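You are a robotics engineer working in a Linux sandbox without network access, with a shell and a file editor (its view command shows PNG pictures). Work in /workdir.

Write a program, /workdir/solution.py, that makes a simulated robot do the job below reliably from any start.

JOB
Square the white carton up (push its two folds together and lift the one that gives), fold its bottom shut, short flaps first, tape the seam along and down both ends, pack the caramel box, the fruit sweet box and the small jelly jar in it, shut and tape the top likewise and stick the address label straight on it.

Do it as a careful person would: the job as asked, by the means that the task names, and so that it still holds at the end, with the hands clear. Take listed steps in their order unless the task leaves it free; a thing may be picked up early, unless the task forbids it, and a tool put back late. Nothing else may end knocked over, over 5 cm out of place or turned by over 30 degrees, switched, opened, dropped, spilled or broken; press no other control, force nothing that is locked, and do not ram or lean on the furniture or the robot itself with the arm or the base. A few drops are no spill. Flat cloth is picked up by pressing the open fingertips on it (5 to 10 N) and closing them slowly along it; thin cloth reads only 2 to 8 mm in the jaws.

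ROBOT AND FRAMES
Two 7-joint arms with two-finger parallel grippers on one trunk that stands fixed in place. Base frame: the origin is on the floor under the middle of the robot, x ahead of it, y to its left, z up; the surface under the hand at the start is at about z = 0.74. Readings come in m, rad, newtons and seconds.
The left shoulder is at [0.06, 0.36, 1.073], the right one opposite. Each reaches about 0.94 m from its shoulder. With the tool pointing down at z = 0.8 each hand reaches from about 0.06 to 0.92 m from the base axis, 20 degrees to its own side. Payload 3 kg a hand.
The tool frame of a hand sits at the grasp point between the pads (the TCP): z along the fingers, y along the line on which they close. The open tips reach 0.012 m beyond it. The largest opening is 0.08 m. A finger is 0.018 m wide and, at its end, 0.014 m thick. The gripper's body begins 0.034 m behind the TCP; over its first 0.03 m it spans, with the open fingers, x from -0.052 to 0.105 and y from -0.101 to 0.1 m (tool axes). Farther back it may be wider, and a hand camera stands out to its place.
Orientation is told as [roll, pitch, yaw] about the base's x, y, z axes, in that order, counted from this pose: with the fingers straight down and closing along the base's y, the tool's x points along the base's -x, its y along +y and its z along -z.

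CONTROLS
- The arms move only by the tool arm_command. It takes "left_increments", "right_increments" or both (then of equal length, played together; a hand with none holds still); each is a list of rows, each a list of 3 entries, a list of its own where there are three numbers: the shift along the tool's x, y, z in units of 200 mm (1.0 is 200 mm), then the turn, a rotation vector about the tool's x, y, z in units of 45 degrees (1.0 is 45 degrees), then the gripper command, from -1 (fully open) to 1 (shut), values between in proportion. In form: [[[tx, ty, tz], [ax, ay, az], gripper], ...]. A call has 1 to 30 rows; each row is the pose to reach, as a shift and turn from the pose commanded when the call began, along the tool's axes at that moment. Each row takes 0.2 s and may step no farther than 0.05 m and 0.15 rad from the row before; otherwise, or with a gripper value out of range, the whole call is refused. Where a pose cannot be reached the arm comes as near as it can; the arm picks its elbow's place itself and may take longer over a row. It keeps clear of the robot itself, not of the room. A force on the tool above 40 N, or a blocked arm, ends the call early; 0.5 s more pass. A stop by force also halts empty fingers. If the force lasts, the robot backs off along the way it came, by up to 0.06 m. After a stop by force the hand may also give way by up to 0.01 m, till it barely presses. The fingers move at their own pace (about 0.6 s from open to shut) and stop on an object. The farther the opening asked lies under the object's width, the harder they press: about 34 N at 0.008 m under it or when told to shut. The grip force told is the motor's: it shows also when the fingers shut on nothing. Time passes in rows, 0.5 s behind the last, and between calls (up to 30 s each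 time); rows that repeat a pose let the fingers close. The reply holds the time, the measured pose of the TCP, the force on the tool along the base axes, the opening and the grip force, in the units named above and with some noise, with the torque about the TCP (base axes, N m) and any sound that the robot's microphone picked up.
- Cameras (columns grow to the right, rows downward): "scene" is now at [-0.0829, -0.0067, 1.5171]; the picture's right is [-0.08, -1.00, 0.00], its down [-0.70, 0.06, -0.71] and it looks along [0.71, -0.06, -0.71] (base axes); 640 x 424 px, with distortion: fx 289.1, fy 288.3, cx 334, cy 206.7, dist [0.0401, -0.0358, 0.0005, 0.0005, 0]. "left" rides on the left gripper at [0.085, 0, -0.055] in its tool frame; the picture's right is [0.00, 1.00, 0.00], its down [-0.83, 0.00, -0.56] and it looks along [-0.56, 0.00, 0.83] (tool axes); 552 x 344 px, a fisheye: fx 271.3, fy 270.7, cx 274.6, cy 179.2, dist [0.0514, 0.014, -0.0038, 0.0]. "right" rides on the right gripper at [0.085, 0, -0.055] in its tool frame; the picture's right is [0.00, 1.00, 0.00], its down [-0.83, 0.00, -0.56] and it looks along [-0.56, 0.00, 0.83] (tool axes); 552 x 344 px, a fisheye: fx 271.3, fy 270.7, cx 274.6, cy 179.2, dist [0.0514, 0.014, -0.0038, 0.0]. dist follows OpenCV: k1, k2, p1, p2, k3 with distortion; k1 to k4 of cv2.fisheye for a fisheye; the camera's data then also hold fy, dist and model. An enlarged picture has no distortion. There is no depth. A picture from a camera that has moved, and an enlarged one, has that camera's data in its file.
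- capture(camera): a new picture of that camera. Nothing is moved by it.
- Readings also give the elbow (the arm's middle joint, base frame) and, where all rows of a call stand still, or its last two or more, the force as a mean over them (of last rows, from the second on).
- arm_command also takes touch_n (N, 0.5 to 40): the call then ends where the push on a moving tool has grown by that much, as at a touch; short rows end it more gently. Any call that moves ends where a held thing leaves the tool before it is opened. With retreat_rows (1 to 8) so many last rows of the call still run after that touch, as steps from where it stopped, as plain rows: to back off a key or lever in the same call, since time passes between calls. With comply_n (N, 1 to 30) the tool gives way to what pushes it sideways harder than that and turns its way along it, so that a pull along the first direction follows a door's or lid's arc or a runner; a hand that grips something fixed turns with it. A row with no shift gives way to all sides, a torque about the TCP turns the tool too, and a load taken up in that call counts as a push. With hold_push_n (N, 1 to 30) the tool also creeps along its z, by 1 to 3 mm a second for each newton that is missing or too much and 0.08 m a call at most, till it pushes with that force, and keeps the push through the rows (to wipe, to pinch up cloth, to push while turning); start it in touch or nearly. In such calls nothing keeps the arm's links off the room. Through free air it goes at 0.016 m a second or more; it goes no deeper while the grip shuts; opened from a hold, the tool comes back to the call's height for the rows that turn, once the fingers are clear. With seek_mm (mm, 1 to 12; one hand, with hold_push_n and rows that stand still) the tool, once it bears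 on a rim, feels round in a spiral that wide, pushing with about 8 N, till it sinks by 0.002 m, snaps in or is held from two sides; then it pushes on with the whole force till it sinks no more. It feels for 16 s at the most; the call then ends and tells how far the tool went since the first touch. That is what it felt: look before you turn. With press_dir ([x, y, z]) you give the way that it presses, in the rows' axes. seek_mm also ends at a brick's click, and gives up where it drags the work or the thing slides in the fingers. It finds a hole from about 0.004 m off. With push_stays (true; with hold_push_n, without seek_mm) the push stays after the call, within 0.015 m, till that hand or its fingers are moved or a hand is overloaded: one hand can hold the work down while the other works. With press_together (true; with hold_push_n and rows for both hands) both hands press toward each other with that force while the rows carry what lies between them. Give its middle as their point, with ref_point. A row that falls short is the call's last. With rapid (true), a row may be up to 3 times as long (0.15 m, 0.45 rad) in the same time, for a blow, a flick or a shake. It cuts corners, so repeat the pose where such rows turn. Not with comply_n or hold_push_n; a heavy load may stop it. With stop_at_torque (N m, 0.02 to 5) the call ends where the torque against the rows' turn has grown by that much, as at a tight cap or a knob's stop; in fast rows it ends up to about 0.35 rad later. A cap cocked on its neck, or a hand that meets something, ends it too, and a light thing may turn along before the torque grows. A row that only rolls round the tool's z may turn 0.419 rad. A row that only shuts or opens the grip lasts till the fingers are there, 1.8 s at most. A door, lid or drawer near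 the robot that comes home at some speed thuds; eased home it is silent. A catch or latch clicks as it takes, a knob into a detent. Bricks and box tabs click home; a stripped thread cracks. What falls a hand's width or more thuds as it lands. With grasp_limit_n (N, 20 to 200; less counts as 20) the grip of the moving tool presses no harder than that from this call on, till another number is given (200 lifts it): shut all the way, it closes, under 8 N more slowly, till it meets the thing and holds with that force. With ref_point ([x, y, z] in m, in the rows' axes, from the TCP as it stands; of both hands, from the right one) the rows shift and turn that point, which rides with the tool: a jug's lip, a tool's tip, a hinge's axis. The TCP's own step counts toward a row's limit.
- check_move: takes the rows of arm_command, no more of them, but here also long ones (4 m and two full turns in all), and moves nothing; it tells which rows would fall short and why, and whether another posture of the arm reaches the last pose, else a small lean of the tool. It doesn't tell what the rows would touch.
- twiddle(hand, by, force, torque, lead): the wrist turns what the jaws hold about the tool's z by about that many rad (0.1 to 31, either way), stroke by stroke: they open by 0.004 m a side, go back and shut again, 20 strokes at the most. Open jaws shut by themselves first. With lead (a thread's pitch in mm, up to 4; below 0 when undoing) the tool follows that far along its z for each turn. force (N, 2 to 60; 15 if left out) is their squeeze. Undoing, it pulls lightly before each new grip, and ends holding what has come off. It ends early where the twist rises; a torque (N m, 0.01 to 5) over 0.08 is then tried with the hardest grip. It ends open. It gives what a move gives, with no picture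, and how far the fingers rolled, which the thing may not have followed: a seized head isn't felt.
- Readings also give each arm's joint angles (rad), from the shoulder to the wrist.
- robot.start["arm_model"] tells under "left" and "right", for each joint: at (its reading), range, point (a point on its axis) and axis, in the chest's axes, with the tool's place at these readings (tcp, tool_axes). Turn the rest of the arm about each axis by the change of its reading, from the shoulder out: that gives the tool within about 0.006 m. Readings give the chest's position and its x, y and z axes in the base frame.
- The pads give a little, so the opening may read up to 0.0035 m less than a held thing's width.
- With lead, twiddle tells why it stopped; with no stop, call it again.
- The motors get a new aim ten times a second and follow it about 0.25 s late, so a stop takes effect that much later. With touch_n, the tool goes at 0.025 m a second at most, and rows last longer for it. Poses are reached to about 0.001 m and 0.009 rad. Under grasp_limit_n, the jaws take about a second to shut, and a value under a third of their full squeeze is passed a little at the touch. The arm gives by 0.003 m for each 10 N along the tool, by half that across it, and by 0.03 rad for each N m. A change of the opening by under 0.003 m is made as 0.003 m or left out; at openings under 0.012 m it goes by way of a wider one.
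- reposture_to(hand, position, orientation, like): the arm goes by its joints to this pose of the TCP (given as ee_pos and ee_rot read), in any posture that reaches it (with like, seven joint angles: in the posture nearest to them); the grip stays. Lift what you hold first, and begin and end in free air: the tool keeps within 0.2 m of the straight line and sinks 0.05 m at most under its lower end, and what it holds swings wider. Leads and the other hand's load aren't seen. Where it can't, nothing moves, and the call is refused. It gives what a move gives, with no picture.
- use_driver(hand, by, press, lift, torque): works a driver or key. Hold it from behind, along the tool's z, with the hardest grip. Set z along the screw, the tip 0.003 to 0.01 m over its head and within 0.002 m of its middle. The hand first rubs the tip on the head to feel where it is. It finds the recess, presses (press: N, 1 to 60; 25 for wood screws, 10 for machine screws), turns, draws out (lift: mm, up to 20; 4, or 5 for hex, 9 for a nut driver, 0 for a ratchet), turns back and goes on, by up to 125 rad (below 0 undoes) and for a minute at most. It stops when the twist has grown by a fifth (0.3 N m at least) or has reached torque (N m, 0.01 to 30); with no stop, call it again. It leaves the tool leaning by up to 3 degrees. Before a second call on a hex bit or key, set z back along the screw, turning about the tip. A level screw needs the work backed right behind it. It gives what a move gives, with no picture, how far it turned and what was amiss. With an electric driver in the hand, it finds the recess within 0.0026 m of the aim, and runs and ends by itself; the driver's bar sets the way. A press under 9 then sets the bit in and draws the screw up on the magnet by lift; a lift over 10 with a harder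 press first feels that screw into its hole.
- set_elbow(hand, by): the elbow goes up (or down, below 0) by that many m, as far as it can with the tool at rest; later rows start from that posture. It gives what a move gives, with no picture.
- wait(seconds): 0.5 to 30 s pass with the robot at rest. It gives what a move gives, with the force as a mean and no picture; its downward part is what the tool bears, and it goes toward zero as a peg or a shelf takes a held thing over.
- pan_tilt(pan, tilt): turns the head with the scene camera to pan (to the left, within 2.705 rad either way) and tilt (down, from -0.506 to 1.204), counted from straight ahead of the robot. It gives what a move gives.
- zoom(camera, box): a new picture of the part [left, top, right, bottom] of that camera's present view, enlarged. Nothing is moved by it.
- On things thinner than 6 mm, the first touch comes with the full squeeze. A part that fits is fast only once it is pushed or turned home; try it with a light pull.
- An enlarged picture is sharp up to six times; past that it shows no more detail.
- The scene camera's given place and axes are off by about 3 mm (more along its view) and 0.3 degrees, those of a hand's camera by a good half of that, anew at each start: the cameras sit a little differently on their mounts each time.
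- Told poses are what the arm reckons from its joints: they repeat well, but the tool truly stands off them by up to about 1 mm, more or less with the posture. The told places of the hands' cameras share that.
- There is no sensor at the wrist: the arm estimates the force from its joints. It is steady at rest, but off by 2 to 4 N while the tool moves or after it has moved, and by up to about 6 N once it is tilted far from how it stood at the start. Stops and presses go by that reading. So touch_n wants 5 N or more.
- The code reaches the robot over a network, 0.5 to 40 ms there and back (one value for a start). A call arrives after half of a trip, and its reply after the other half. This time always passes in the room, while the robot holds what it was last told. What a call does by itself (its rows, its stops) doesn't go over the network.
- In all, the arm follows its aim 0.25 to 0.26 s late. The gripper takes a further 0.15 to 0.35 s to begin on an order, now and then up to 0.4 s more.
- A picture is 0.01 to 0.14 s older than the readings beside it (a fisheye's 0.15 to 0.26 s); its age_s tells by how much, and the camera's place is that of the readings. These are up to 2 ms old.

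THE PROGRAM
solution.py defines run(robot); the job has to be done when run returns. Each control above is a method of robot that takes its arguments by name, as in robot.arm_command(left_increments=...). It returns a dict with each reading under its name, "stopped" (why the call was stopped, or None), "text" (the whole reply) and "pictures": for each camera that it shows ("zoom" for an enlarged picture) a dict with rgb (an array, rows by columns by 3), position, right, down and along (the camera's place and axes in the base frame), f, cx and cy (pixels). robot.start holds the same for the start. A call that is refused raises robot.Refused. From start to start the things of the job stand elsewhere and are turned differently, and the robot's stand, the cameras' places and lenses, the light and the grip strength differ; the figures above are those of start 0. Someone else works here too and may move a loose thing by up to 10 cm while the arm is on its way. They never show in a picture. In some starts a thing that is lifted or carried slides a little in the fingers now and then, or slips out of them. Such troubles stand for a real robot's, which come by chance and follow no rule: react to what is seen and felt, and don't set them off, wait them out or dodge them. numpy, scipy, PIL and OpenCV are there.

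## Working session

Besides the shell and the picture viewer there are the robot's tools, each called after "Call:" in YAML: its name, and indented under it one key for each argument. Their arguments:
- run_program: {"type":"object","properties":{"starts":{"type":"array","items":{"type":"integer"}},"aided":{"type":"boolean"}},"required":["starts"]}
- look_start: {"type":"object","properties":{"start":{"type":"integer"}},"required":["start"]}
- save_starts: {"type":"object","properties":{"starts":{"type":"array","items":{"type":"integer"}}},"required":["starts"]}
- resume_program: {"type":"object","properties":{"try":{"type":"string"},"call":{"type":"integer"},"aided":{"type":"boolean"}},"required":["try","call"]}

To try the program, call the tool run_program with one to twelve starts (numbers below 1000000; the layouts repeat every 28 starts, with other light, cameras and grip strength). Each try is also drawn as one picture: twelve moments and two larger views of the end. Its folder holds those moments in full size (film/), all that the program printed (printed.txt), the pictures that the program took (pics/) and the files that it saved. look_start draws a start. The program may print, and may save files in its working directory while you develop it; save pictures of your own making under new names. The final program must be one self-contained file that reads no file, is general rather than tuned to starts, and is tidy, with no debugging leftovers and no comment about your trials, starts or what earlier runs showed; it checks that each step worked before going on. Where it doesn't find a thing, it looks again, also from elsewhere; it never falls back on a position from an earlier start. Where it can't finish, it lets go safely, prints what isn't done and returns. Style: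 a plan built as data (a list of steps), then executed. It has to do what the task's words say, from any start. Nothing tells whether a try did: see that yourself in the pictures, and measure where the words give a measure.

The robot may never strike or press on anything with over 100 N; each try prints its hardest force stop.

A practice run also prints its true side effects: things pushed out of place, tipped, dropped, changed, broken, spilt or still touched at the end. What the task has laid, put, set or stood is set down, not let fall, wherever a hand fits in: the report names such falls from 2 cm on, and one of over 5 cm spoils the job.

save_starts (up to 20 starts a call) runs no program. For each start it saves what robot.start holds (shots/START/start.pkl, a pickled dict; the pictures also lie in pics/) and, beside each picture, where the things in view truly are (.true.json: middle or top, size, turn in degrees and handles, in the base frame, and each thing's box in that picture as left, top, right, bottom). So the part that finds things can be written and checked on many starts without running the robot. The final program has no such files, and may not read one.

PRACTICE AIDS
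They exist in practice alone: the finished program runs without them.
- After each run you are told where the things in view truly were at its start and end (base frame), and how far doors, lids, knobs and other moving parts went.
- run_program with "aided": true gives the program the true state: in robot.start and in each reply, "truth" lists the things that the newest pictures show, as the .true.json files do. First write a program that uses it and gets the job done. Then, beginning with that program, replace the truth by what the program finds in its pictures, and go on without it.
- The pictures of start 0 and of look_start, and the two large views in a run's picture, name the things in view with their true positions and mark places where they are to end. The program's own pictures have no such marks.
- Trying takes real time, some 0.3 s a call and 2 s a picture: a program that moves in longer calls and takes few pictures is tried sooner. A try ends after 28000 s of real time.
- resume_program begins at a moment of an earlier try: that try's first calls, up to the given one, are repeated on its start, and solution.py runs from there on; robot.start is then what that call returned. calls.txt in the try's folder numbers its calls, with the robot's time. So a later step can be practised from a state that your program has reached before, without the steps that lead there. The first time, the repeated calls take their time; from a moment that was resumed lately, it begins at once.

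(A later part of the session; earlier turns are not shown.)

```bash
cd /workdir && cat src/g_steps.py
```

```text
# ---------------------------------------------------------------- the steps

SETTING_TIME = 20    # seconds for which a crease is held so that it springs back less
FIRM = 14    # the downward push, in N, that keeps the lying carton from sliding while it is bent
FARTHER = vec(0.012, 0.012, 0)    # a small step away from the right shoulder

# Where the flat carton is clear of the gun, where it is opened and where it then stands;
# where the gun lay, where it can be gripped, where it waits and whether that is elsewhere; balls that fill the room for the work.
Layout = namedtuple('Layout', 'clear flat bench home berth parking aside needed')


def footprint(place, x, y):
    """Points just over the table that fill these ranges."""
    return plane(placed([block(x, y, (0.01, 0.01))], laid(*place))[0], 0.02).reshape(-1, 3)


def survey(job):
    job.search(*list(THINGS)[1:])


def gun_blocks(place):
    return placed(THINGS['tape gun'].blocks, laid(*place))


def gun_fits(rig, place, margin=0.014, play=0.0):
    """Whether the gun can lie at this place with so much play, and with a margin for the hand round its handle."""
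    pose, grip = laid(*place), laid(*place) @ GUN_GRIP
    balls = np.vstack([[(*GUN_GRIP.at(*ball[:3]), ball[3] + margin) for ball in HAND_BALLS], GUN_BALLS + vec(0, 0, 0, play)])
    return ((rig.gaps(pose.all(balls), ['table', 'tape gun']) > balls[:, 3]).all()
            and (distance(rig.room['table'], pose.all(GUN_BALLS) - Z * 0.2) < -0.04).all()
            and bool(rig.imagine(['tape gun'], carried(GUN_BALLS, GUN_GRIP)).ways('right', [[above(grip), grip, grip + 0.01 * X]], ['arm', 'table'])))


def gun_landings(rig, place, camera):
    return [path for path in landing_paths(laid(*place), camera) if rig.imagine().hand_gap('right', path, ['table', 'tape gun']) > 0.015]


def gun_lands(rig, place):
    """Whether the gun can be laid down at this place when it hangs by the end of its handle."""
    return gun_fits(rig, place, 0.03, 0.03) and all(
        rig.ways('right', gun_landings(rig, place, camera), ['arm', 'table', 'tape gun'], 1) for camera in (1, -1))


def gun_berth(rig, near, reach=0.1, yaws=(0,), fits=gun_fits):
    """The nearest place at which the gun fits."""
    shifts = steps(-reach, reach, 0.01 if fits is gun_fits else 0.02)
    for shift in sorted(product(shifts, shifts, yaws), key=lambda shift: norm(shift / vec(1, 1, 150))):
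        if fits(rig, near + shift):
            return near + shift
    raise Unreachable('there is no room to grip the tape gun')


def gun_places(job):
    """Where the gun may be set down: where it waits, or else near there."""
    return [job.layout.parking + shift for shift in sorted(product((0, 0.03, 0.06), (0, 0.03, 0.06), (0, -20)), key=norm)]


def swept(rig, **ways):
    """The balls that the arms sweep low over the table along these ways."""
    balls = np.vstack([np.c_[middles.reshape(-1, 3), np.tile(radii, len(middles))]
                       for hand, way in ways.items() for middles, radii in [rig.balls(hand, way.track, way.opening)]])
    return balls[balls[:, 2] - balls[:, 3] < TABLE + 0.08]


def rehearse(rig, place):
    """How awkward the work is with the carton at this place, and the room that the arms need before it is packed."""
    gun, stages = carried(GUN_BALLS, GUN_GRIP), []
    for height in (BOTTOM_UP, UPRIGHT):
        bare, half, shut = (Carton(place, height, *flaps) for flaps in ((0, 0), (90, 0), (90, 90)))
        legs = tape_legs(shut, GUN_GRIP)
        if height == BOTTOM_UP:
            stages += [(shut, [], flip_paths(shut))]
        else:
            stages += [(bare, [], {'left': [packing_path(bare, name, BERTHS[name].grip)], 'right': [[rest('right')]]}) for name in GOODS]
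        stages += [(shut, gun, {'left': [path[1:] for path in steady_paths(shut)], 'right': [sum(legs, [])]}),
                   (shut, gun, {'left': [straddle_path(shut)], 'right': [sum(legs[:3], [])]}),
                   (half, [], long_flap_paths(half)), (bare, [], short_flap_paths(bare))]
    cost, needed = 0, []
    for carton, load, paths in stages:
        trial = rig.imagine(['tape gun'] if load else [], load, carton=carton.blocks())
        pairs = trial.pairs(paths, ['carton'])
        if not pairs:
            return np.inf, None
        cost += pairs[0].cost
        if carton.height == BOTTOM_UP:
            needed.append(swept(trial, left=pairs[0].left, right=pairs[0].right))
    return cost, np.vstack(needed)


def cheapest(options):
    return min(options, key=lambda option: option[0], default=(np.inf, None, None))


def choose_bench(rig, table, berth):
    """The best of the likely places for the standing carton: how awkward it is, the room that it needs, and the place."""
    benches = [vec(*table.at(depth - 0.373, y, 0)[:2], yaw)
               for depth, y, yaw in product((0.105, 0.125, 0.145), steps(-0.4, 0.4, 0.025), (-49, -53, -57, -61))]
    benches.sort(key=lambda place: norm((place - (0.57, 0.35 * place[0] - 0.165, -56)) / (0.08, 0.06, 8)))
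    free = (place for place in benches if place[1] < min(0.12, 0.8 * place[0] - 0.37)
            and rig.gaps(footprint(place, (-0.13, 0.13), (-0.09, 0.09)), ['table']).min() > 0.04
            and ('tape gun' not in rig.room or gun_fits(rig.imagine(carton=Carton(place - 0.015 * Y, BOTTOM_UP).blocks()), berth)))
    rated, found = ((*rehearse(rig, place), place) for place in islice(free, 40)), []
    for option in (option for option in rated if option[0] < np.inf):
        found.append(option)
        if cheapest(found)[0] < 9.4 + 0.4 * len(found):
            break
    return cheapest(found)


def flat_area(place):
    return footprint(place, FOLDS, (-0.14, 0.14))


def flat_places(rig, table, lying):
    """Places to which the flat carton can be slid from where it lies, the nearest first."""
    places = [vec(*table.at(depth - 0.373, y, 0)[:2], lying[2] + swing)
              for depth, y, swing in product(steps(0.105, 0.245, 0.02), steps(-0.1, 0.36, 0.015), (0, -10, -20))]
    least = min(0.012, rig.gaps(flat_area(lying), ['table']).min()) - 0.004
    for place in sorted([lying, *places], key=lambda place: norm((place - lying) / (1, 1, 100))):
        if all(rig.gaps(flat_area(passed), ['table']).min() > least for passed in np.linspace(place, lying, 10)):
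            yield place


def choose_flat(rig, table, lying, bench):
    """The best of the near places for opening the carton: how awkward it is, the room that it needs, and the place."""
    def rated():
        free = (place for place in flat_places(rig, table, lying)
                if rig.hand_gap('right', opening_paths(laid(*place))['right'][0], ['table']) > 0.025)
        for place in islice(free, 0, None, 2):
            for pair in rig.pairs(opening_paths(laid(*place)))[:1]:
                for cost, hand, way in stand_up_ways(rig, laid(*place), 90, bench)[:1]:
                    stretched = not rig.ways('right', opening_paths(laid(*(place + FARTHER)))['right'], ['arm'])
                    yield (pair.cost + cost + 8 * norm((place - lying) / (1, 1, 100)) + stretched,
                           np.vstack([swept(rig, left=pair.left), swept(rig, **{hand: way})]), place)

    return cheapest(islice(rated(), 6))


def lay_out(job, aside):
    """The places for the work, with the gun left near its own place or set aside, and how awkward they are."""
    table, lying, home = laid(*job.places['table']), job.places['flat carton'], job.places['tape gun']
    rig = job.rig.imagine([*GOODS, 'flat carton', 'tape gun'])

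    def with_gun(place):
        return rig.imagine(**{'tape gun': gun_blocks(place)})

    clear, berth = lying, gun_berth(rig, home)
    cost, needed, bench = choose_bench(rig if aside else with_gun(berth), table, berth)
    if bench is None:
        return np.inf, None
    parking = berth
    if aside:
        work = (placed([block((-0.2, 0.28), (-0.11, 0.11), (0, 0.3))], laid(*bench))
                + placed([block((-0.3, 0.3), (-0.05, 0.5), (0, 0.02))], laid(*home)))
        parking = gun_berth(rig.imagine(work=work), berth, 0.4, (0, 40, -40, 80))
        clear = next((place for place in flat_places(with_gun(home), table, lying)
                      if distance(gun_blocks(berth), flat_area(place)).min() > 0.025), lying)
    further, more, flat = choose_flat(with_gun(parking if aside else home), table, clear, bench)
    job.log('benches', round(cost, 1), round(further, 1))
    if flat is None:
        return np.inf, None
    points = np.vstack([*map(flat_area, (lying, (lying + flat) / 2, clear, flat)), footprint(bench, (-0.24, 0.2), (-0.12, 0.12))])
    return cost + further + 2 * aside, Layout(clear, flat, bench, home, berth, parking, aside,
                                              np.vstack([needed, more, np.insert(points, 3, 0, axis=1)]))


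def plan_places(job):
    options = [lay_out(job, False)]
    if options[0][0] > 16:
        options.append(lay_out(job, True))
    job.layout = cheapest(options)[1]
    if job.layout is None:
        raise Failed('there is no place where both arms can work on the carton')
    job.log('places', job.layoutlog())


def stand_up_ways(rig, flat, angle, bench):
    """The best way of each hand that can stand the carton up, the better one first."""
    return sorted((way.cost, hand, way) for hand in HANDS
                  for way in rig.ways(hand, stand_up_paths(flat, angle, bench, hand), ['arm', 'carton'], 0.1)[:1])


def lies_free(job, name, place, margin):
    """Whether one of the goods at this place is so far from the room needed for the work."""
    needed = job.layout.needed
    return (distance(placed(goods_blocks(name), laid(*place)), needed[:, :3]) > needed[:, 3] + margin).all()


def shift_goods(job, name, suits):
    """Moves one of the goods to a free spot that suits: if possible one from which it can be packed."""
    rig, table, (length, width, _) = job.rig, laid(*job.places['table']), GOODS[name] / 2

    def remoteness(spot):
        beyond = norm(spot[:2] - (SHOULDER * FLIP['left'])[:2]) - (0.84 if name == JAR else 0.755)
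        return (beyond > 0) * (1 + 10 * beyond + abs(spot[2]) / 45) + norm((spot - table.at(0 if name == JAR else -0.4, 0.8, 0))[:2])

    spots = [vec(*table.at(x, y, 0)[:2], heading(table.R[:, 0]) + yaw)
             for x, y, yaw in product(steps(-0.31, 0.1, 0.025), steps(0.1, 0.64, 0.025), (0, 45, -45, 90))]
    spots = list(islice((spot for spot in sorted(spots, key=remoteness) if suits(spot)
                         and rig.gaps(footprint(spot, (-length, length), (-width, width)), ['table', name]).min() > 0.05), 0, 60, 5))
    job.log('spots', name, len(spots), spots[:1])
    if not spots:
        raise Failed('there is no room to set the %s aside' % name)
    if 'left' not in job.held:
        slants = product((-22, 22, 45), [0]) if name == JAR else product((0, 22, -22, 45), (0, 12, -12))
        grips = [goods_grip(name, pitch, roll, offset, play)
                 for pitch, roll in sorted(slants, key=lambda s: abs(s[0]) + 4 * abs(s[1])) for play in (0.02, 0.01)
                 for offset in ((0,) if name == JAR else (0, 0.025, -0.025))]
        job.take('left', name, grips, 0.02, (0,) if name == JAR else (0, 28, -28))
    job.put('left', [spot + (0, 0, spin) for spot in spots for spin in range(0, 360, LOADS[name].period)])


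def packable(rig, name, place):
    """Whether one of the goods can be taken from this place with the grip that it is packed with."""
    grips = [laid(*(place + Z * spin)) @ BERTHS[name].grip for spin in range(0, 360, LOADS[name].period)]
    return bool(rig.ways('left', [[above(grip), grip, grip + 0.01 * X] for grip in grips], ['arm', name], 1))


def clear_goods(job):
    """Sets aside the goods that lie in the way or could not be packed from where they lie."""
    for name in (JAR, CARAMEL, FRUIT):
        later = job.rig.imagine(['flat carton'], carton=Carton(job.layout.bench, UPRIGHT).blocks())
        if not (name in later.room and lies_free(job, name, job.places[name], 0.02) and packable(later, name, job.places[name])):
            shift_goods(job, name, lambda spot: lies_free(job, name, spot, 0.03))


def slide_carton(job, goal=None):
    if 'tube' not in job.places:
        job.rig.park('right')
        job.slide('left', 'flat carton', job.layout.flat if goal is None else goal, (0.085, 0, 0.012), 7)


def overbend(job, hand, hand_at):
    """Bends the lying carton on from square, lets the creases set, and eases it back.

    The hand runs ahead of the wall's arc, so that it drags the carton a little and cannot slide off its edge.
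    """
    rig, angles = job.rig, steps(90, 134, 1.2)
    shift = rig.pose(hand).p - hand_at(90).p + 0.025 * unit(hand_at(91).p - hand_at(89).p)
    path = [hand_at(a) + shift for a in angles]
    job.log('alone')
    rig.move(hand, path[0], step=0.004)
    job.log('ahead')
    for _ in range(4):
        if angles[rig.progress(hand, path)] < 130:
            rig.play({hand: path[rig.progress(hand, path) + 1:]}, touch_n=12)
            job.log('bent', angles[rig.progress(hand, path)], (rig.pose(hand).p - path[rig.progress(hand, path)].p)[2])
    rig.robot.wait(seconds=SETTING_TIME)
    angle = angles[rig.progress(hand, path)]
    rig.play({hand: rig.fitted(hand, [hand_at(a) + shift + Z * 0.0002 * (angle - a) for a in steps(angle, 82, 1.2)], Z)})
    job.log('eased')
    job.rise(hand, 0.03)


def raise_fold(job, flat, angle):
    """Pushes the folds together and lifts the right one, from this angle of the short walls to far past square."""
    rig, u = job.rig, flat.R[:, 0]
    rig.move_both({hand: paths[0][1] + Z * 0.002 for hand, paths in opening_paths(flat, angle).items()}, 0.005, touch_n=12)
    job.lower('left', backstop(flat, angle), 0.004, 6)
    rig.move('right', lifted_fold(flat, angle) + u * 0.012, step=0.004, touch_n=12)
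    rig.move('right', lifted_fold(flat, angle) - u * 0.025, step=0.002, touch_n=8)
    flat = flat + u * ((rig.pose('left').at(-TIP_HALF, 0, TIP) - flat.p) @ u + LONG)

    def arc(first, last, size):
        return [lifted_fold(flat, max(a, angle)) for a in steps(first, last, size)]

    def check(at, least, most):
        job.log('arc', at, (rig.pose('right').p - lifted_fold(flat, max(at, angle)).p) @ flat.R)
        if not least < (lifted_fold(flat, max(at, angle)).p - rig.pose('right').p) @ u < most:
            raise Failed('the fold does not rise')

    for first, last in ((1, FLAT), (FLAT, 4), (4, 7), (7, 18)):
        if last >= angle:
            rig.press('right', arc(first, last, (last - first) / 8), -u, 19 + 3 * job.tries)
            check(last, -0.004, 0.025)
    rig.play({'right': [pose - u * 0.003 for pose in arc(19, 45, 1.6)]}, touch_n=12)
    check(45, -0.015, 0.015)
    job.note_tube(*place_of(flat), 90)
    left = rig.pose('left')
    rig.move('left', left.turned(backstop(flat, 90).R @ left.R.T, left.at(TIP_HALF, 0, TIP)) + Z * 0.001)
    rig.play({'right': arc(46, 78, 1.6)})
    rig.press('right', arc(78, 87, 0.5), -Z, FIRM)
< truncated lines 283-419 >
...< 60:
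        raise Failed('the long flaps catch on the short ones')
    rig.move_both({hand: rig.pose(hand) - carton.w * SIDE[hand] * 0.03 + Z * 0.04 for hand in HANDS})
    job.note_carton(long=45)


def slide_gun(job, goal):
    job.rig.park('left')
    if norm((goal - job.places['tape gun'])[:2]) > 0.012:
        job.slide('right', 'tape gun', goal, GUN_HUB, 10)


def hoisting_place(rig, lying, side):
    """The nearest place to which the gun, which lies this side up, can be slid so that it can be lifted by the end of its handle."""
    def gap(place):
        balls = laid(*place).all(GUN_BALLS * vec(1, side, 1, 1))
        return min(rig.gaps(balls, ['table', 'tape gun', 'leaflet']).min(), -distance(rig.room['table'], balls - Z * 0.2).max())

    def hoistable(rig, place):
        if gap(place) < 0.025 or min(map(gap, np.linspace(lying, place, 8))) < min(0.025, gap(lying) - 0.005):
            return False
        roomy = [[*path, path[-1] + 0.02 * X] for path in hoist_paths(laid(*place), side)
                 if rig.hand_gap('right', between(path), ['table', 'tape gun']) > 0.02]
        return rig.ways('right', roomy, ['tape gun'], 1)

    return gun_berth(rig, lying, 0.3, (0, 30, -30, 60, -60, 90, -90), hoistable)


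def hoist_gun(job, side):
    """Takes the gun, which has fallen this side up, to where it can be gripped."""
    rig = job.rig
    goal = gun_berth(rig, vec(0.65, -0.3, 0), 0.32, (0, 20, 40, -40, 80), gun_lands)
    slide_gun(job, hoisting_place(rig, job.places['tape gun'], side))
    paths = hoist_paths(laid(*job.places['tape gun']), side)
    index = rig.approach('right', paths, ['tape gun'], 0.05)
    if job.grasp('right', 'tape gun', *paths[index], 20):
        job.hold('right', 'tape gun', laid(*job.places['tape gun']).inverse() @ paths[index][1])
        rig.load['right'] = [(0, 0, z, 0.08) for z in (0.13, 0.23)]
        paths = gun_landings(rig, goal, HOISTS[index][0] * side)
        *landing, down = paths[rig.approach('right', paths, ['table', 'label', 'carton'], 0.5)]
        job.check_hold('right')
        job.log('hanging')
        rig.move('right', *landing, step=0.005, touch_n=15)
        job.lower('right', down, 0.002)
        job.log('landed')
        job.let_go('right', 0.05)
        job.rise('right', 0.1)
    job.find_fallen('tape gun')


def take_gun(job):
    if 'right' in job.held:
        return
    for tried in range(5):
        job.rig.park('left')
        if job.looks['tape gun'][0] is OVERTURNED_GUN:
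            hoist_gun(job, -1)
            continue
        with suppress(Unreachable):
            if not gun_fits(job.rig, job.places['tape gun'], 0.014 if job.tries else 0.007):
                slide_gun(job, gun_berth(job.rig, job.places['tape gun']))
            return job.take('right', 'tape gun', [GUN_GRIP])
        if tried % 2:
            hoist_gun(job, 1)
    raise Failed('the tape gun does not lie so that it can be taken')


def carry_gun(job, goal):
    take_gun(job)
    job.put('right', [goal])


def park_gun(job):
    if job.layout.aside:
        slide_carton(job, job.layout.clear)
        carry_gun(job, job.layout.parking)


def hold_down(job, path, force=25):
    rig = job.rig
    rig.move('left', path[-1] + Z * 0.004, step=0.004, touch_n=force)
    rig.press('left', [rig.pose('left')] * 5, -Z, force, push_stays=True)


def bear(job, aimed, pose, way, face):
    """Presses the roller this way on a face that should pass through the point; tells how much deeper the face lies."""
    rig, depth, shut = job.rig, 0, job.rig.width('right')
    for _ in range(6):
        goal = pose + way * depth
        rig.play({'right': between([aimed, goal], 0.003) + [goal]}, aimed)
        roller = (rig.pose('right') @ job.held['right'][1].inverse()).at(*GUN_ROLLER)
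        found = (roller - face) @ way + ROLLER
        found -= max(0, rig.width('right') - shut) * norm(np.cross(roller - rig.pose('right').p, way)) / PAD
        job.log('bear', found, job.gunlog())
        if found < depth + 0.002:
            return goal, found
        aimed, depth = goal, found
    raise Failed('the roller does not find the carton')


def roll(job, aimed, leg, shift):
    path = between([aimed, *(pose + shift for pose in leg)], 0.005)
    if job.rig.play({'right': path}, aimed, touch_n=20):
        raise Failed('the tape gun is caught')
    return path[-1]


def change_hold(job, ahead):
    """Moves the left hand from the seam to where the right arm does not meet it on the path ahead."""
    rig, paths = job.rig, steady_paths(job.carton)
    job.rise('left', 0.05)
    theirs = rig.balls('right', follow('right', between([rig.pose('right'), *ahead]), rig.joints('right')[None])[0][0, ::2])
    rated = [(way.cost + crowding(apart(*theirs, *rig.balls('left', way.track[-1:], way.opening))), way)
             for way in rig.ways('left', paths, ['carton'])]
    for cost, way in sorted(rated, key=lambda option: option[0])[:24:2]:
        if cost < np.inf and rig.travel('left', way):
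            rig.jaws('left', way.opening)
            job.log('steady', way.index, round(cost, 1), apart(*theirs, *rig.balls('left', follow('left', paths[way.index], rig.joints('left')[None])[0][0, -1:])).min())
            return hold_down(job, paths[way.index])
    raise Failed('the left hand finds no hold')


def check_gun(job):
    """Sees how far the gun has slid along its handle, and sets it down if that is too far to work with."""
    rig = job.rig
    job.check_hold('right')
    view, gun = rig.view('right'), rig.pose('right') @ GUN_GRIP.inverse()
    (slid, _), share = max((fit([view], lambda x, z: GUN_OUTLINE.moved(gun + gun.R @ (x, 0, z)), (guess, 0), vec(0.01, 0.005))
                            for guess in steps(-0.008, 0.04, 0.008)), key=lambda found: found[1])
    job.log('in hand', slid, share)
    job.hold('right', 'tape gun', GUN_GRIP - X * (slid if share > 0.33 else 0.05))
    if share < 0.33 or slid > 0.012:
        rig.park('left')
        job.put('right', gun_places(job), droop=0.12)
        raise Failed('the tape gun has slid in the fingers')


def poise_gun(job, tilt):
    """Takes the gun to where the tape begins; gives the last tilt, this one or a greater, that the arms have room for."""
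    rig, carton = job.rig, job.carton
    rig.park('left')
    shut = rig.imagine([], rig.load['right'], carton=carton.changed(long=90).blocks())
    holds = [path[1:] for path in steady_paths(carton)]
    options = [(last, shut.pairs({'left': holds, 'right': [sum(tape_legs(carton, GUN_GRIP, last), [])]}, ['carton'])) for last in steps(tilt, 34, 8)]
    _, last, pairs = cheapest((pairs[0].cost + 0.15 * last, last, pairs) for last, pairs in options if pairs)
    if not pairs or not any(rig.travel('right', way) for way in {pair.right.cost: pair.right for pair in pairs}.values()):
        raise Failed('the arms find no way to tape the carton')
    job.log('poised', round(last), round(pairs[0].cost, 1))
    return last


def tape_seam(job):
    rig = job.rig
    job.sight(['left'])
    carton, u, weak = job.carton, job.carton.u, ramp(rig.reading['right_grasp_force'], 34, 22)
    last = poise_gun(job, 26 - 14 * weak)
    check_gun(job)
    legs = tape_legs(carton, job.held['right'][1], last, 0.002 + 0.007 * weak + 0.002 * job.tries)
    rig.approach('left', [straddle_path(carton)], ['carton'])
    job.confirm([rig.view('left'), rig.view('scene')])
    hold_down(job, straddle_path(carton))
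    job.note_carton(long=90)
    job.log('held', job.gunlog())
    if rig.move('right', *legs[0], step=0.005, touch_n=12) and rig.progress('right', legs[0]) < 2:
        raise Failed('the tape gun meets something beside the carton')
    aimed, along = bear(job, rig.pose('right'), legs[1][0], -u, carton.at(LONG + CARD, 0, 0))
    shift = -u * along
    aimed = roll(job, aimed, legs[1], shift)
    aimed, down = bear(job, aimed, legs[2][0] + shift, -Z, carton.at(0, 0, 0))
    shift = shift - Z * down
    roll(job, aimed, legs[2], shift)
    change_hold(job, sum(legs[3:], []))
    aimed = roll(job, rig.pose('right'), legs[3], shift)
    aimed, along = bear(job, aimed, legs[4][0] + shift, u, carton.at(-LONG - CARD, 0, 0) + shift)
    roll(job, aimed, legs[4], shift + u * along)
    rig.move('right', *legs[5], step=0.004)
    job.rise('left', 0.05)


def put_gun(job):
    job.rig.park('left')
    if 'right' in job.held:
        job.put('right', gun_places(job), 5)


def shift_parcel(job):
    """Pushes the taped carton to the left if it stands where the gun belongs."""
    left = laid(*job.places['table']).R[:, 1]
    by = next((by for by in steps(0, 0.3, 0.02)
               if gun_fits(job.rig.imagine(carton=job.carton.changed(place=job.carton.place + left * by).blocks()), job.layout.berth)), 0)
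    if by:
        job.log('benches', 'parcel', round(by, 2))
        job.bench = job.carton.place + left * (by + 0.04)
        job.sight()


def fetch_gun(job):
    if job.layout.aside:
        carry_gun(job, job.layout.berth)


def return_gun(job):
    slide_gun(job, job.layout.home)


def taped(view, carton, line):
    """Whether brown tape shows at each of these points of the seam."""
    brown = tint(view.colours(np.array(line)[:, None] + vec(-0.055, -0.012, 0.012, 0.055)[:, None] * carton.w), 0, 2)
    return brown[:, 1:3].min(1) - brown[:, ::3].max(1) > 0.3


def check_tape(job):
    job.sight()
    rig, carton = job.rig, job.carton
    for hand in HANDS:
        out = SIDE[hand] * carton.u
        end = carton.pose.p + out * LONG
        rig.approach(hand, [[Pose(end + o * 0.12 + Z * 0.12, leaning(o, 12, o), 0.08)] for a in (0, 25, -25, 45, -45) for o in [turn(Z, a) @ out]],
                     dislike=0.1)
        line = [end - out * along for along in steps(0.01, LONG, 0.01)] + [end + out * CARD - Z * down for down in steps(0.012, 0.04, 0.007)]
        if not taped(rig.view(hand), carton, line).all():
            raise Failed('the tape does not cover the seam and both ends')


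def flip_carton(job):
    if job.carton.height == UPRIGHT:
        return
    rig = job.rig
    paths, carton = job.close_in(flip_paths), job.carton
    rig.move_both({hand: paths[hand][1] + carton.u * SIDE[hand] * 0.006 for hand in HANDS}, 0.006)
    rig.move_both({hand: paths[hand][1] for hand in HANDS}, 0.001, touch_n=8)
    rig.play({hand: [rig.pose(hand)] * 10 for hand in HANDS}, hold_push_n=14, press_together=True)
    for first, last, options in ((1, -16, {}), (-17, -6, {'touch_n': 18}), (-7, -1, {'touch_n': 10})):
        job.log('flip', first)
        if rig.play({hand: rig.fitted(hand, paths[hand][first:last], carton.u) for hand in HANDS}, hold_push_n=14, press_together=True, **options):
            break
    job.log('down')
    rig.move_both({hand: paths[hand][-1] for hand in HANDS}, 0.002)
    job.log('free')
    job.note_carton(height=UPRIGHT, short=0, long=0)


def check_upright(job):
    views = job.sight()
    shut = job.carton.changed(height=BOTTOM_UP)
    if taped(views[0], shut, [shut.at(along, 0, 0) for along in steps(-0.1, 0.1, 0.02)]).mean() > 0.7:
        job.note_carton(height=BOTTOM_UP, short=90, long=90)
        raise Failed('the carton still stands bottom up')


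def pack(job, name):
    rig = job.rig
    if 'left' not in job.held:
        if not packable(rig, name, job.places[name]):
            shift_goods(job, name, lambda spot: norm((spot - job.carton.place)[:2]) > 0.3)
        job.take('left', name, [BERTHS[name].grip])
    views = job.sight(['right'])
    rig.park('right')
    rig.approach('left', [packing_path(job.carton, name, job.held['left'][1])], ['carton', 'table'])
    job.check_hold('left')
    job.note_carton(place=job.confirm(views + [rig.view('left')]))
    path = packing_path(job.carton, name, job.held['left'][1])
    rig.move('left', *path[:-1], step=0.005, touch_n=8)
    high = job.lower('left', path[-1], 0.002)
    job.log('lowered', high)
    if high > 0.005 + 0.004 * job.tries:
        rig.move('left', *path[-3::-1], step=0.008)
        raise Failed('the %s catches on something in the carton' % name)
    job.let_go('left', GOODS[name][1] + 0.012)
    now = rig.pose('left')
    rig.move('left', now - now.R[:, 2] * 0.01 + Z * 0.01, step=0.003)
    rig.move('left', now + Z * 0.04, now + Z * 0.24, step=0.01)
    job.log('out', rig.view('left') and '', job.goodslog())


def take_label(job):
    rig = job.rig
    rig.park('left')
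    styles = [style for style in PINCHES if any(way.cost < 1.5 for way in rig.ways('right', label_paths(job.carton, style), ['carton']))]
    index, (over, before, pinch, lifted, away) = job.reach_for('right', 'label', lambda label: [pinch_path(label, style) for style in styles], 0.2)
    job.pinch = styles[index]
    job.log('benches', job.pinch)
    rig.move('right', over, before)
    rig.move('right', pinch, step=0.004, touch_n=8)
    rig.move('right', rig.pose('right') + (lifted.p - pinch.p), step=0.004)
    rig.jaws('right', 0, grasp_limit_n=200)
    job.log('pinched', rig.width('right'), job.labellog())
    rig.move('right', away.jaws(0), step=0.005)
    job.log('drawn', rig.width('right'), job.labellog())
    if rig.width('right') < 0.0003 and job.find('label', [rig.view('right')], around(job.places['label'], 0.02)):
        raise Failed('the label is still on its feeder')
    rig.load['right'] = [(x, 0, z, 0.03) for x in (-0.015, 0.015) for z in (0.035, 0.08)]


def stick_label(job):
    rig = job.rig
    job.sight(['left'])
    rig.park('left')
    paths = label_paths(job.carton, job.pinch)
    index = rig.approach('right', paths, ['carton'])
    over, *lay, away = paths[index]
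    job.log('over', index, job.labellog())
    rig.move('right', over, *lay, step=0.004)
    job.log('laid')
    rig.jaws('right', 0.012)
    rig.move('right', away.jaws(0.012), step=0.003)
    rig.load['right'] = []


def press_label(job):
    rig, carton = job.rig, job.carton
    rig.park('right')
    paths = [[tip_at(carton.at(along, LABEL_ASIDE, height), axes(-Z, s * carton.u), -Z, 0.03) for along in (-0.038, 0, 0.038) for height in (0.015, 0)]
             for s in (1, -1)]
    path = paths[rig.approach('left', [[path[0] + Z * 0.1, *path] for path in paths], ['carton'])]
    for over, touch in zip(path[::2], path[1::2]):
        rig.move('left', over)
        job.lower('left', touch, 0.004)
        rig.move('left', over)
    job.rise('left', 0.1)


def check_label(job):
    """Looks for the label's edges where it lies on the tape."""
    views, top = job.sight(), job.carton.pose
    outline = Outline(edges([(-0.057, -0.022, 0), (-0.057, -0.038, 0), (0.057, -0.038, 0), (0.057, -0.022, 0)], white_edge, 0.005, False))
    (_, _, askew), share = fit(views, lambda x, y, yaw: outline.moved(top @ Pose((x, y, 0), turn(Z, yaw))),
                               (0, LABEL_ASIDE, 0), vec(0.01, 0.01, 5), 0.014)
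    job.log('label', job.stucklog(), askew, share)
    if share < 0.5 or abs(askew) > 6:
        raise Failed('the label does not lie straight on the top')


def stand_clear(job):
    job.rig.park(*HANDS)
```

```bash
cd /workdir && sed -n 280,425p src/g_steps.py
```

```text
    rig.move('left', left.turned(backstop(flat, 90).R @ left.R.T, left.at(TIP_HALF, 0, TIP)) + Z * 0.001)
    rig.play({'right': arc(46, 78, 1.6)})
    rig.press('right', arc(78, 87, 0.5), -Z, FIRM)
    job.log('arc', 87, (rig.pose('right').p - lifted_fold(flat, 87).p) @ flat.R)
    left = rig.pose('left')
    rig.move('left', *(left - u * out + Z * up for out, up in ((0.006, 0), (0.013, 0.002), (0.02, 0.004), (0.032, 0.008), (0.07, 0.1), (0.2, 0.15))))
    overbend(job, 'right', lambda a: lifted_fold(flat, a))


def open_carton(job):
    if 'tube' in job.places:
        return
    rig = job.rig
    try:
        rig.approach_both(opening_paths(laid(*job.places['flat carton'])), ['flat carton'])
    except Unreachable:
        job.layout = job.layout._replace(flat=job.layout.flat - FARTHER)
        raise
    place, share = fit([rig.view(hand) for hand in HANDS], lambda *at: FLAT_OUTLINE.moved(laid(*at)),
                       job.places['flat carton'], vec(0.01, 0.01, 2), 0.016)
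    job.log('find', 'flat carton', place, 0, share)
    if share < 0.3:
        raise Failed('the flat carton is no longer where it was')
    del rig.room['flat carton']
    job.note_tube(*place, 45)
    raise_fold(job, laid(*place), FLAT)


def sight_tube(job):
    """Measures where the opened carton lies and how far it is open."""
    rig, guess = job.rig, job.places['tube'][:3]
    views = job.look_at(laid(*guess).at(0, 0, 0.12), HANDS)

    def best(guesses):
        return max((fit(views, lying_tube, values, vec(0.02, 0.02, 8, 10), 0.03) for values in guesses), key=lambda found: found[1])

    values, share = best([*guess, angle] for angle in (90, 75))
    if share < 0.6:
        values, share = best([values, *([*hunt(views[0], lying_tube, [*guess, angle]), angle] for angle in (90, 70, 50, 30, 15, 4))])
    job.log('tube', values, share)
    if share < 0.4:
        raise Failed('the carton is not to be seen')
    job.note_tube(*values)
    return laid(*values[:3]), values[3]


def push_back(job, flat, by):
    """Pushes the half open carton to the right by its left fold."""
    rig, u = job.rig, flat.R[:, 0]
    start = backstop(flat, FLAT).jaws(0.08) + Z * 0.002
    path = [start + Z * 0.1, start, start + u * by, start + u * (by - 0.02) + Z * 0.1]
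    rig.park('right')
    rig.approach('left', [[pose + Z * 0.004 for pose in path]], ['carton', 'pushed'])
    rig.move('left', *path, step=0.005, touch_n=12)
    job.note_tube(*place_of(flat + u * by), job.places['tube'][3])


def bend_from_above(job, flat, angle):
    """Bends the nearly square carton on with one hand on its upper wall."""
    rig, turns = job.rig, (0, 180, -30, 150, 30, 210)
    hand, index = rig.approach_either([[on_tube(flat, angle, toward) + Z * 0.03, *(on_tube(flat, a, toward) for a in steps(angle, 140, 10))]
                                       for toward in turns], ['carton'], 0.05)
    job.lower(hand, on_tube(flat, angle, turns[index]), 0.002, 5)
    rig.press(hand, [on_tube(flat, max(a, angle), turns[index]) for a in steps(angle - 12, 90, 1)], -Z, FIRM)
    overbend(job, hand, lambda a: on_tube(flat, a, turns[index]))


def square_carton(job):
    for least in (87, 86, 85, 83, 80):
        flat, angle = sight_tube(job)
        astray = (laid(*job.layout.flat).p - flat.p) @ flat.R[:, 0]
        if angle > least - 3 * job.tries:
            return
        if angle < 4:
            del job.places['tube'], job.rig.room['carton']
            job.note('flat carton', place_of(flat))
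            raise Failed('the carton is still flat')
        if angle > 78:
            bend_from_above(job, flat, angle)
        elif astray > 0.03:
            push_back(job, flat, astray + 0.01)
        else:
            job.rig.approach_both(opening_paths(flat, angle), ['carton'])
            raise_fold(job, flat, angle)
    raise Failed('the carton does not stay square')


def stand_carton_up(job):
    rig = job.rig
    flat, angle = laid(*job.places['tube'][:3]), job.places['tube'][3]
    ways = stand_up_ways(rig, flat, angle, job.layout.bench)
    if not ways:
        raise Failed('no arm can stand the carton up')
    hand = ways[0][1]
    paths = stand_up_paths(flat, angle, job.layout.bench, hand)
    rig.park(other(hand))
    before, pinch, *carry, down = paths[rig.approach(hand, paths, ['carton'], 0.1)]
    rig.move(hand, pinch, step=0.01)
    rig.jaws(hand, 0, grasp_limit_n=20)
    job.log('pinch', hand, rig.width(hand))
    if not 0.001 < rig.width(hand) < 0.008:
        rig.jaws(hand, pinch.opening)
        rig.move(hand, before)
        raise Failed('the flap is not in the fingers')
    if rig.move(hand, *carry, step=0.012) or rig.width(hand) < 0.001:
        rig.jaws(hand, pinch.opening)
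        raise Failed('the carton has slipped out of the hand')
    job.log('carried', rig.width(hand))
    job.lower(hand, down, 0.006, 5)
    job.log('down')
    rig.jaws(hand, 0.03)
    job.rise(hand, 0.06)
    job.bench, job.carton = job.layout.bench, Carton(job.layout.bench, BOTTOM_UP)
    job.note_carton()


def fold_short_flaps(job):
    rig = job.rig
    paths, carton = job.close_in(short_flap_paths), job.carton
    if not rig.play({hand: between(path[:-2], 0.006) for hand, path in paths.items()}, touch_n=18):
        rig.play({hand: between(path[-3:], 0.001) for hand, path in paths.items()}, touch_n=8)
    angle = 5 * min(rig.progress(hand, path) for hand, path in paths.items()) - 5
    job.log('folded', angle)
    rig.robot.wait(seconds=SETTING_TIME)
    rig.retrace(paths, 26)
    with suppress(Failed):
        rig.move_both({hand: rig.pose(hand) + carton.u * SIDE[hand] * 0.07 * (angle > 90) + Z * 0.02 for hand in HANDS})
    job.note_carton(short=min(92, 0.6 * angle))
    if angle < 138:
        raise Failed('the short flaps catch on something')


def fold_long_flaps(job):
    rig = job.rig
    paths, carton = job.close_in(long_flap_paths), job.carton
    rig.play({hand: between(path, 0.006) for hand, path in paths.items()}, touch_n=18)
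    angle = 5 * min(rig.progress(hand, path) for hand, path in paths.items()) - 5
    job.log('folded', angle)
    rig.retrace(paths, 14)
    if angle < 60:
        raise Failed('the long flaps catch on the short ones')
    rig.move_both({hand: rig.pose(hand) - carton.w * SIDE[hand] * 0.03 + Z * 0.04 for hand in HANDS})
    job.note_carton(long=45)


def slide_gun(job, goal):
```

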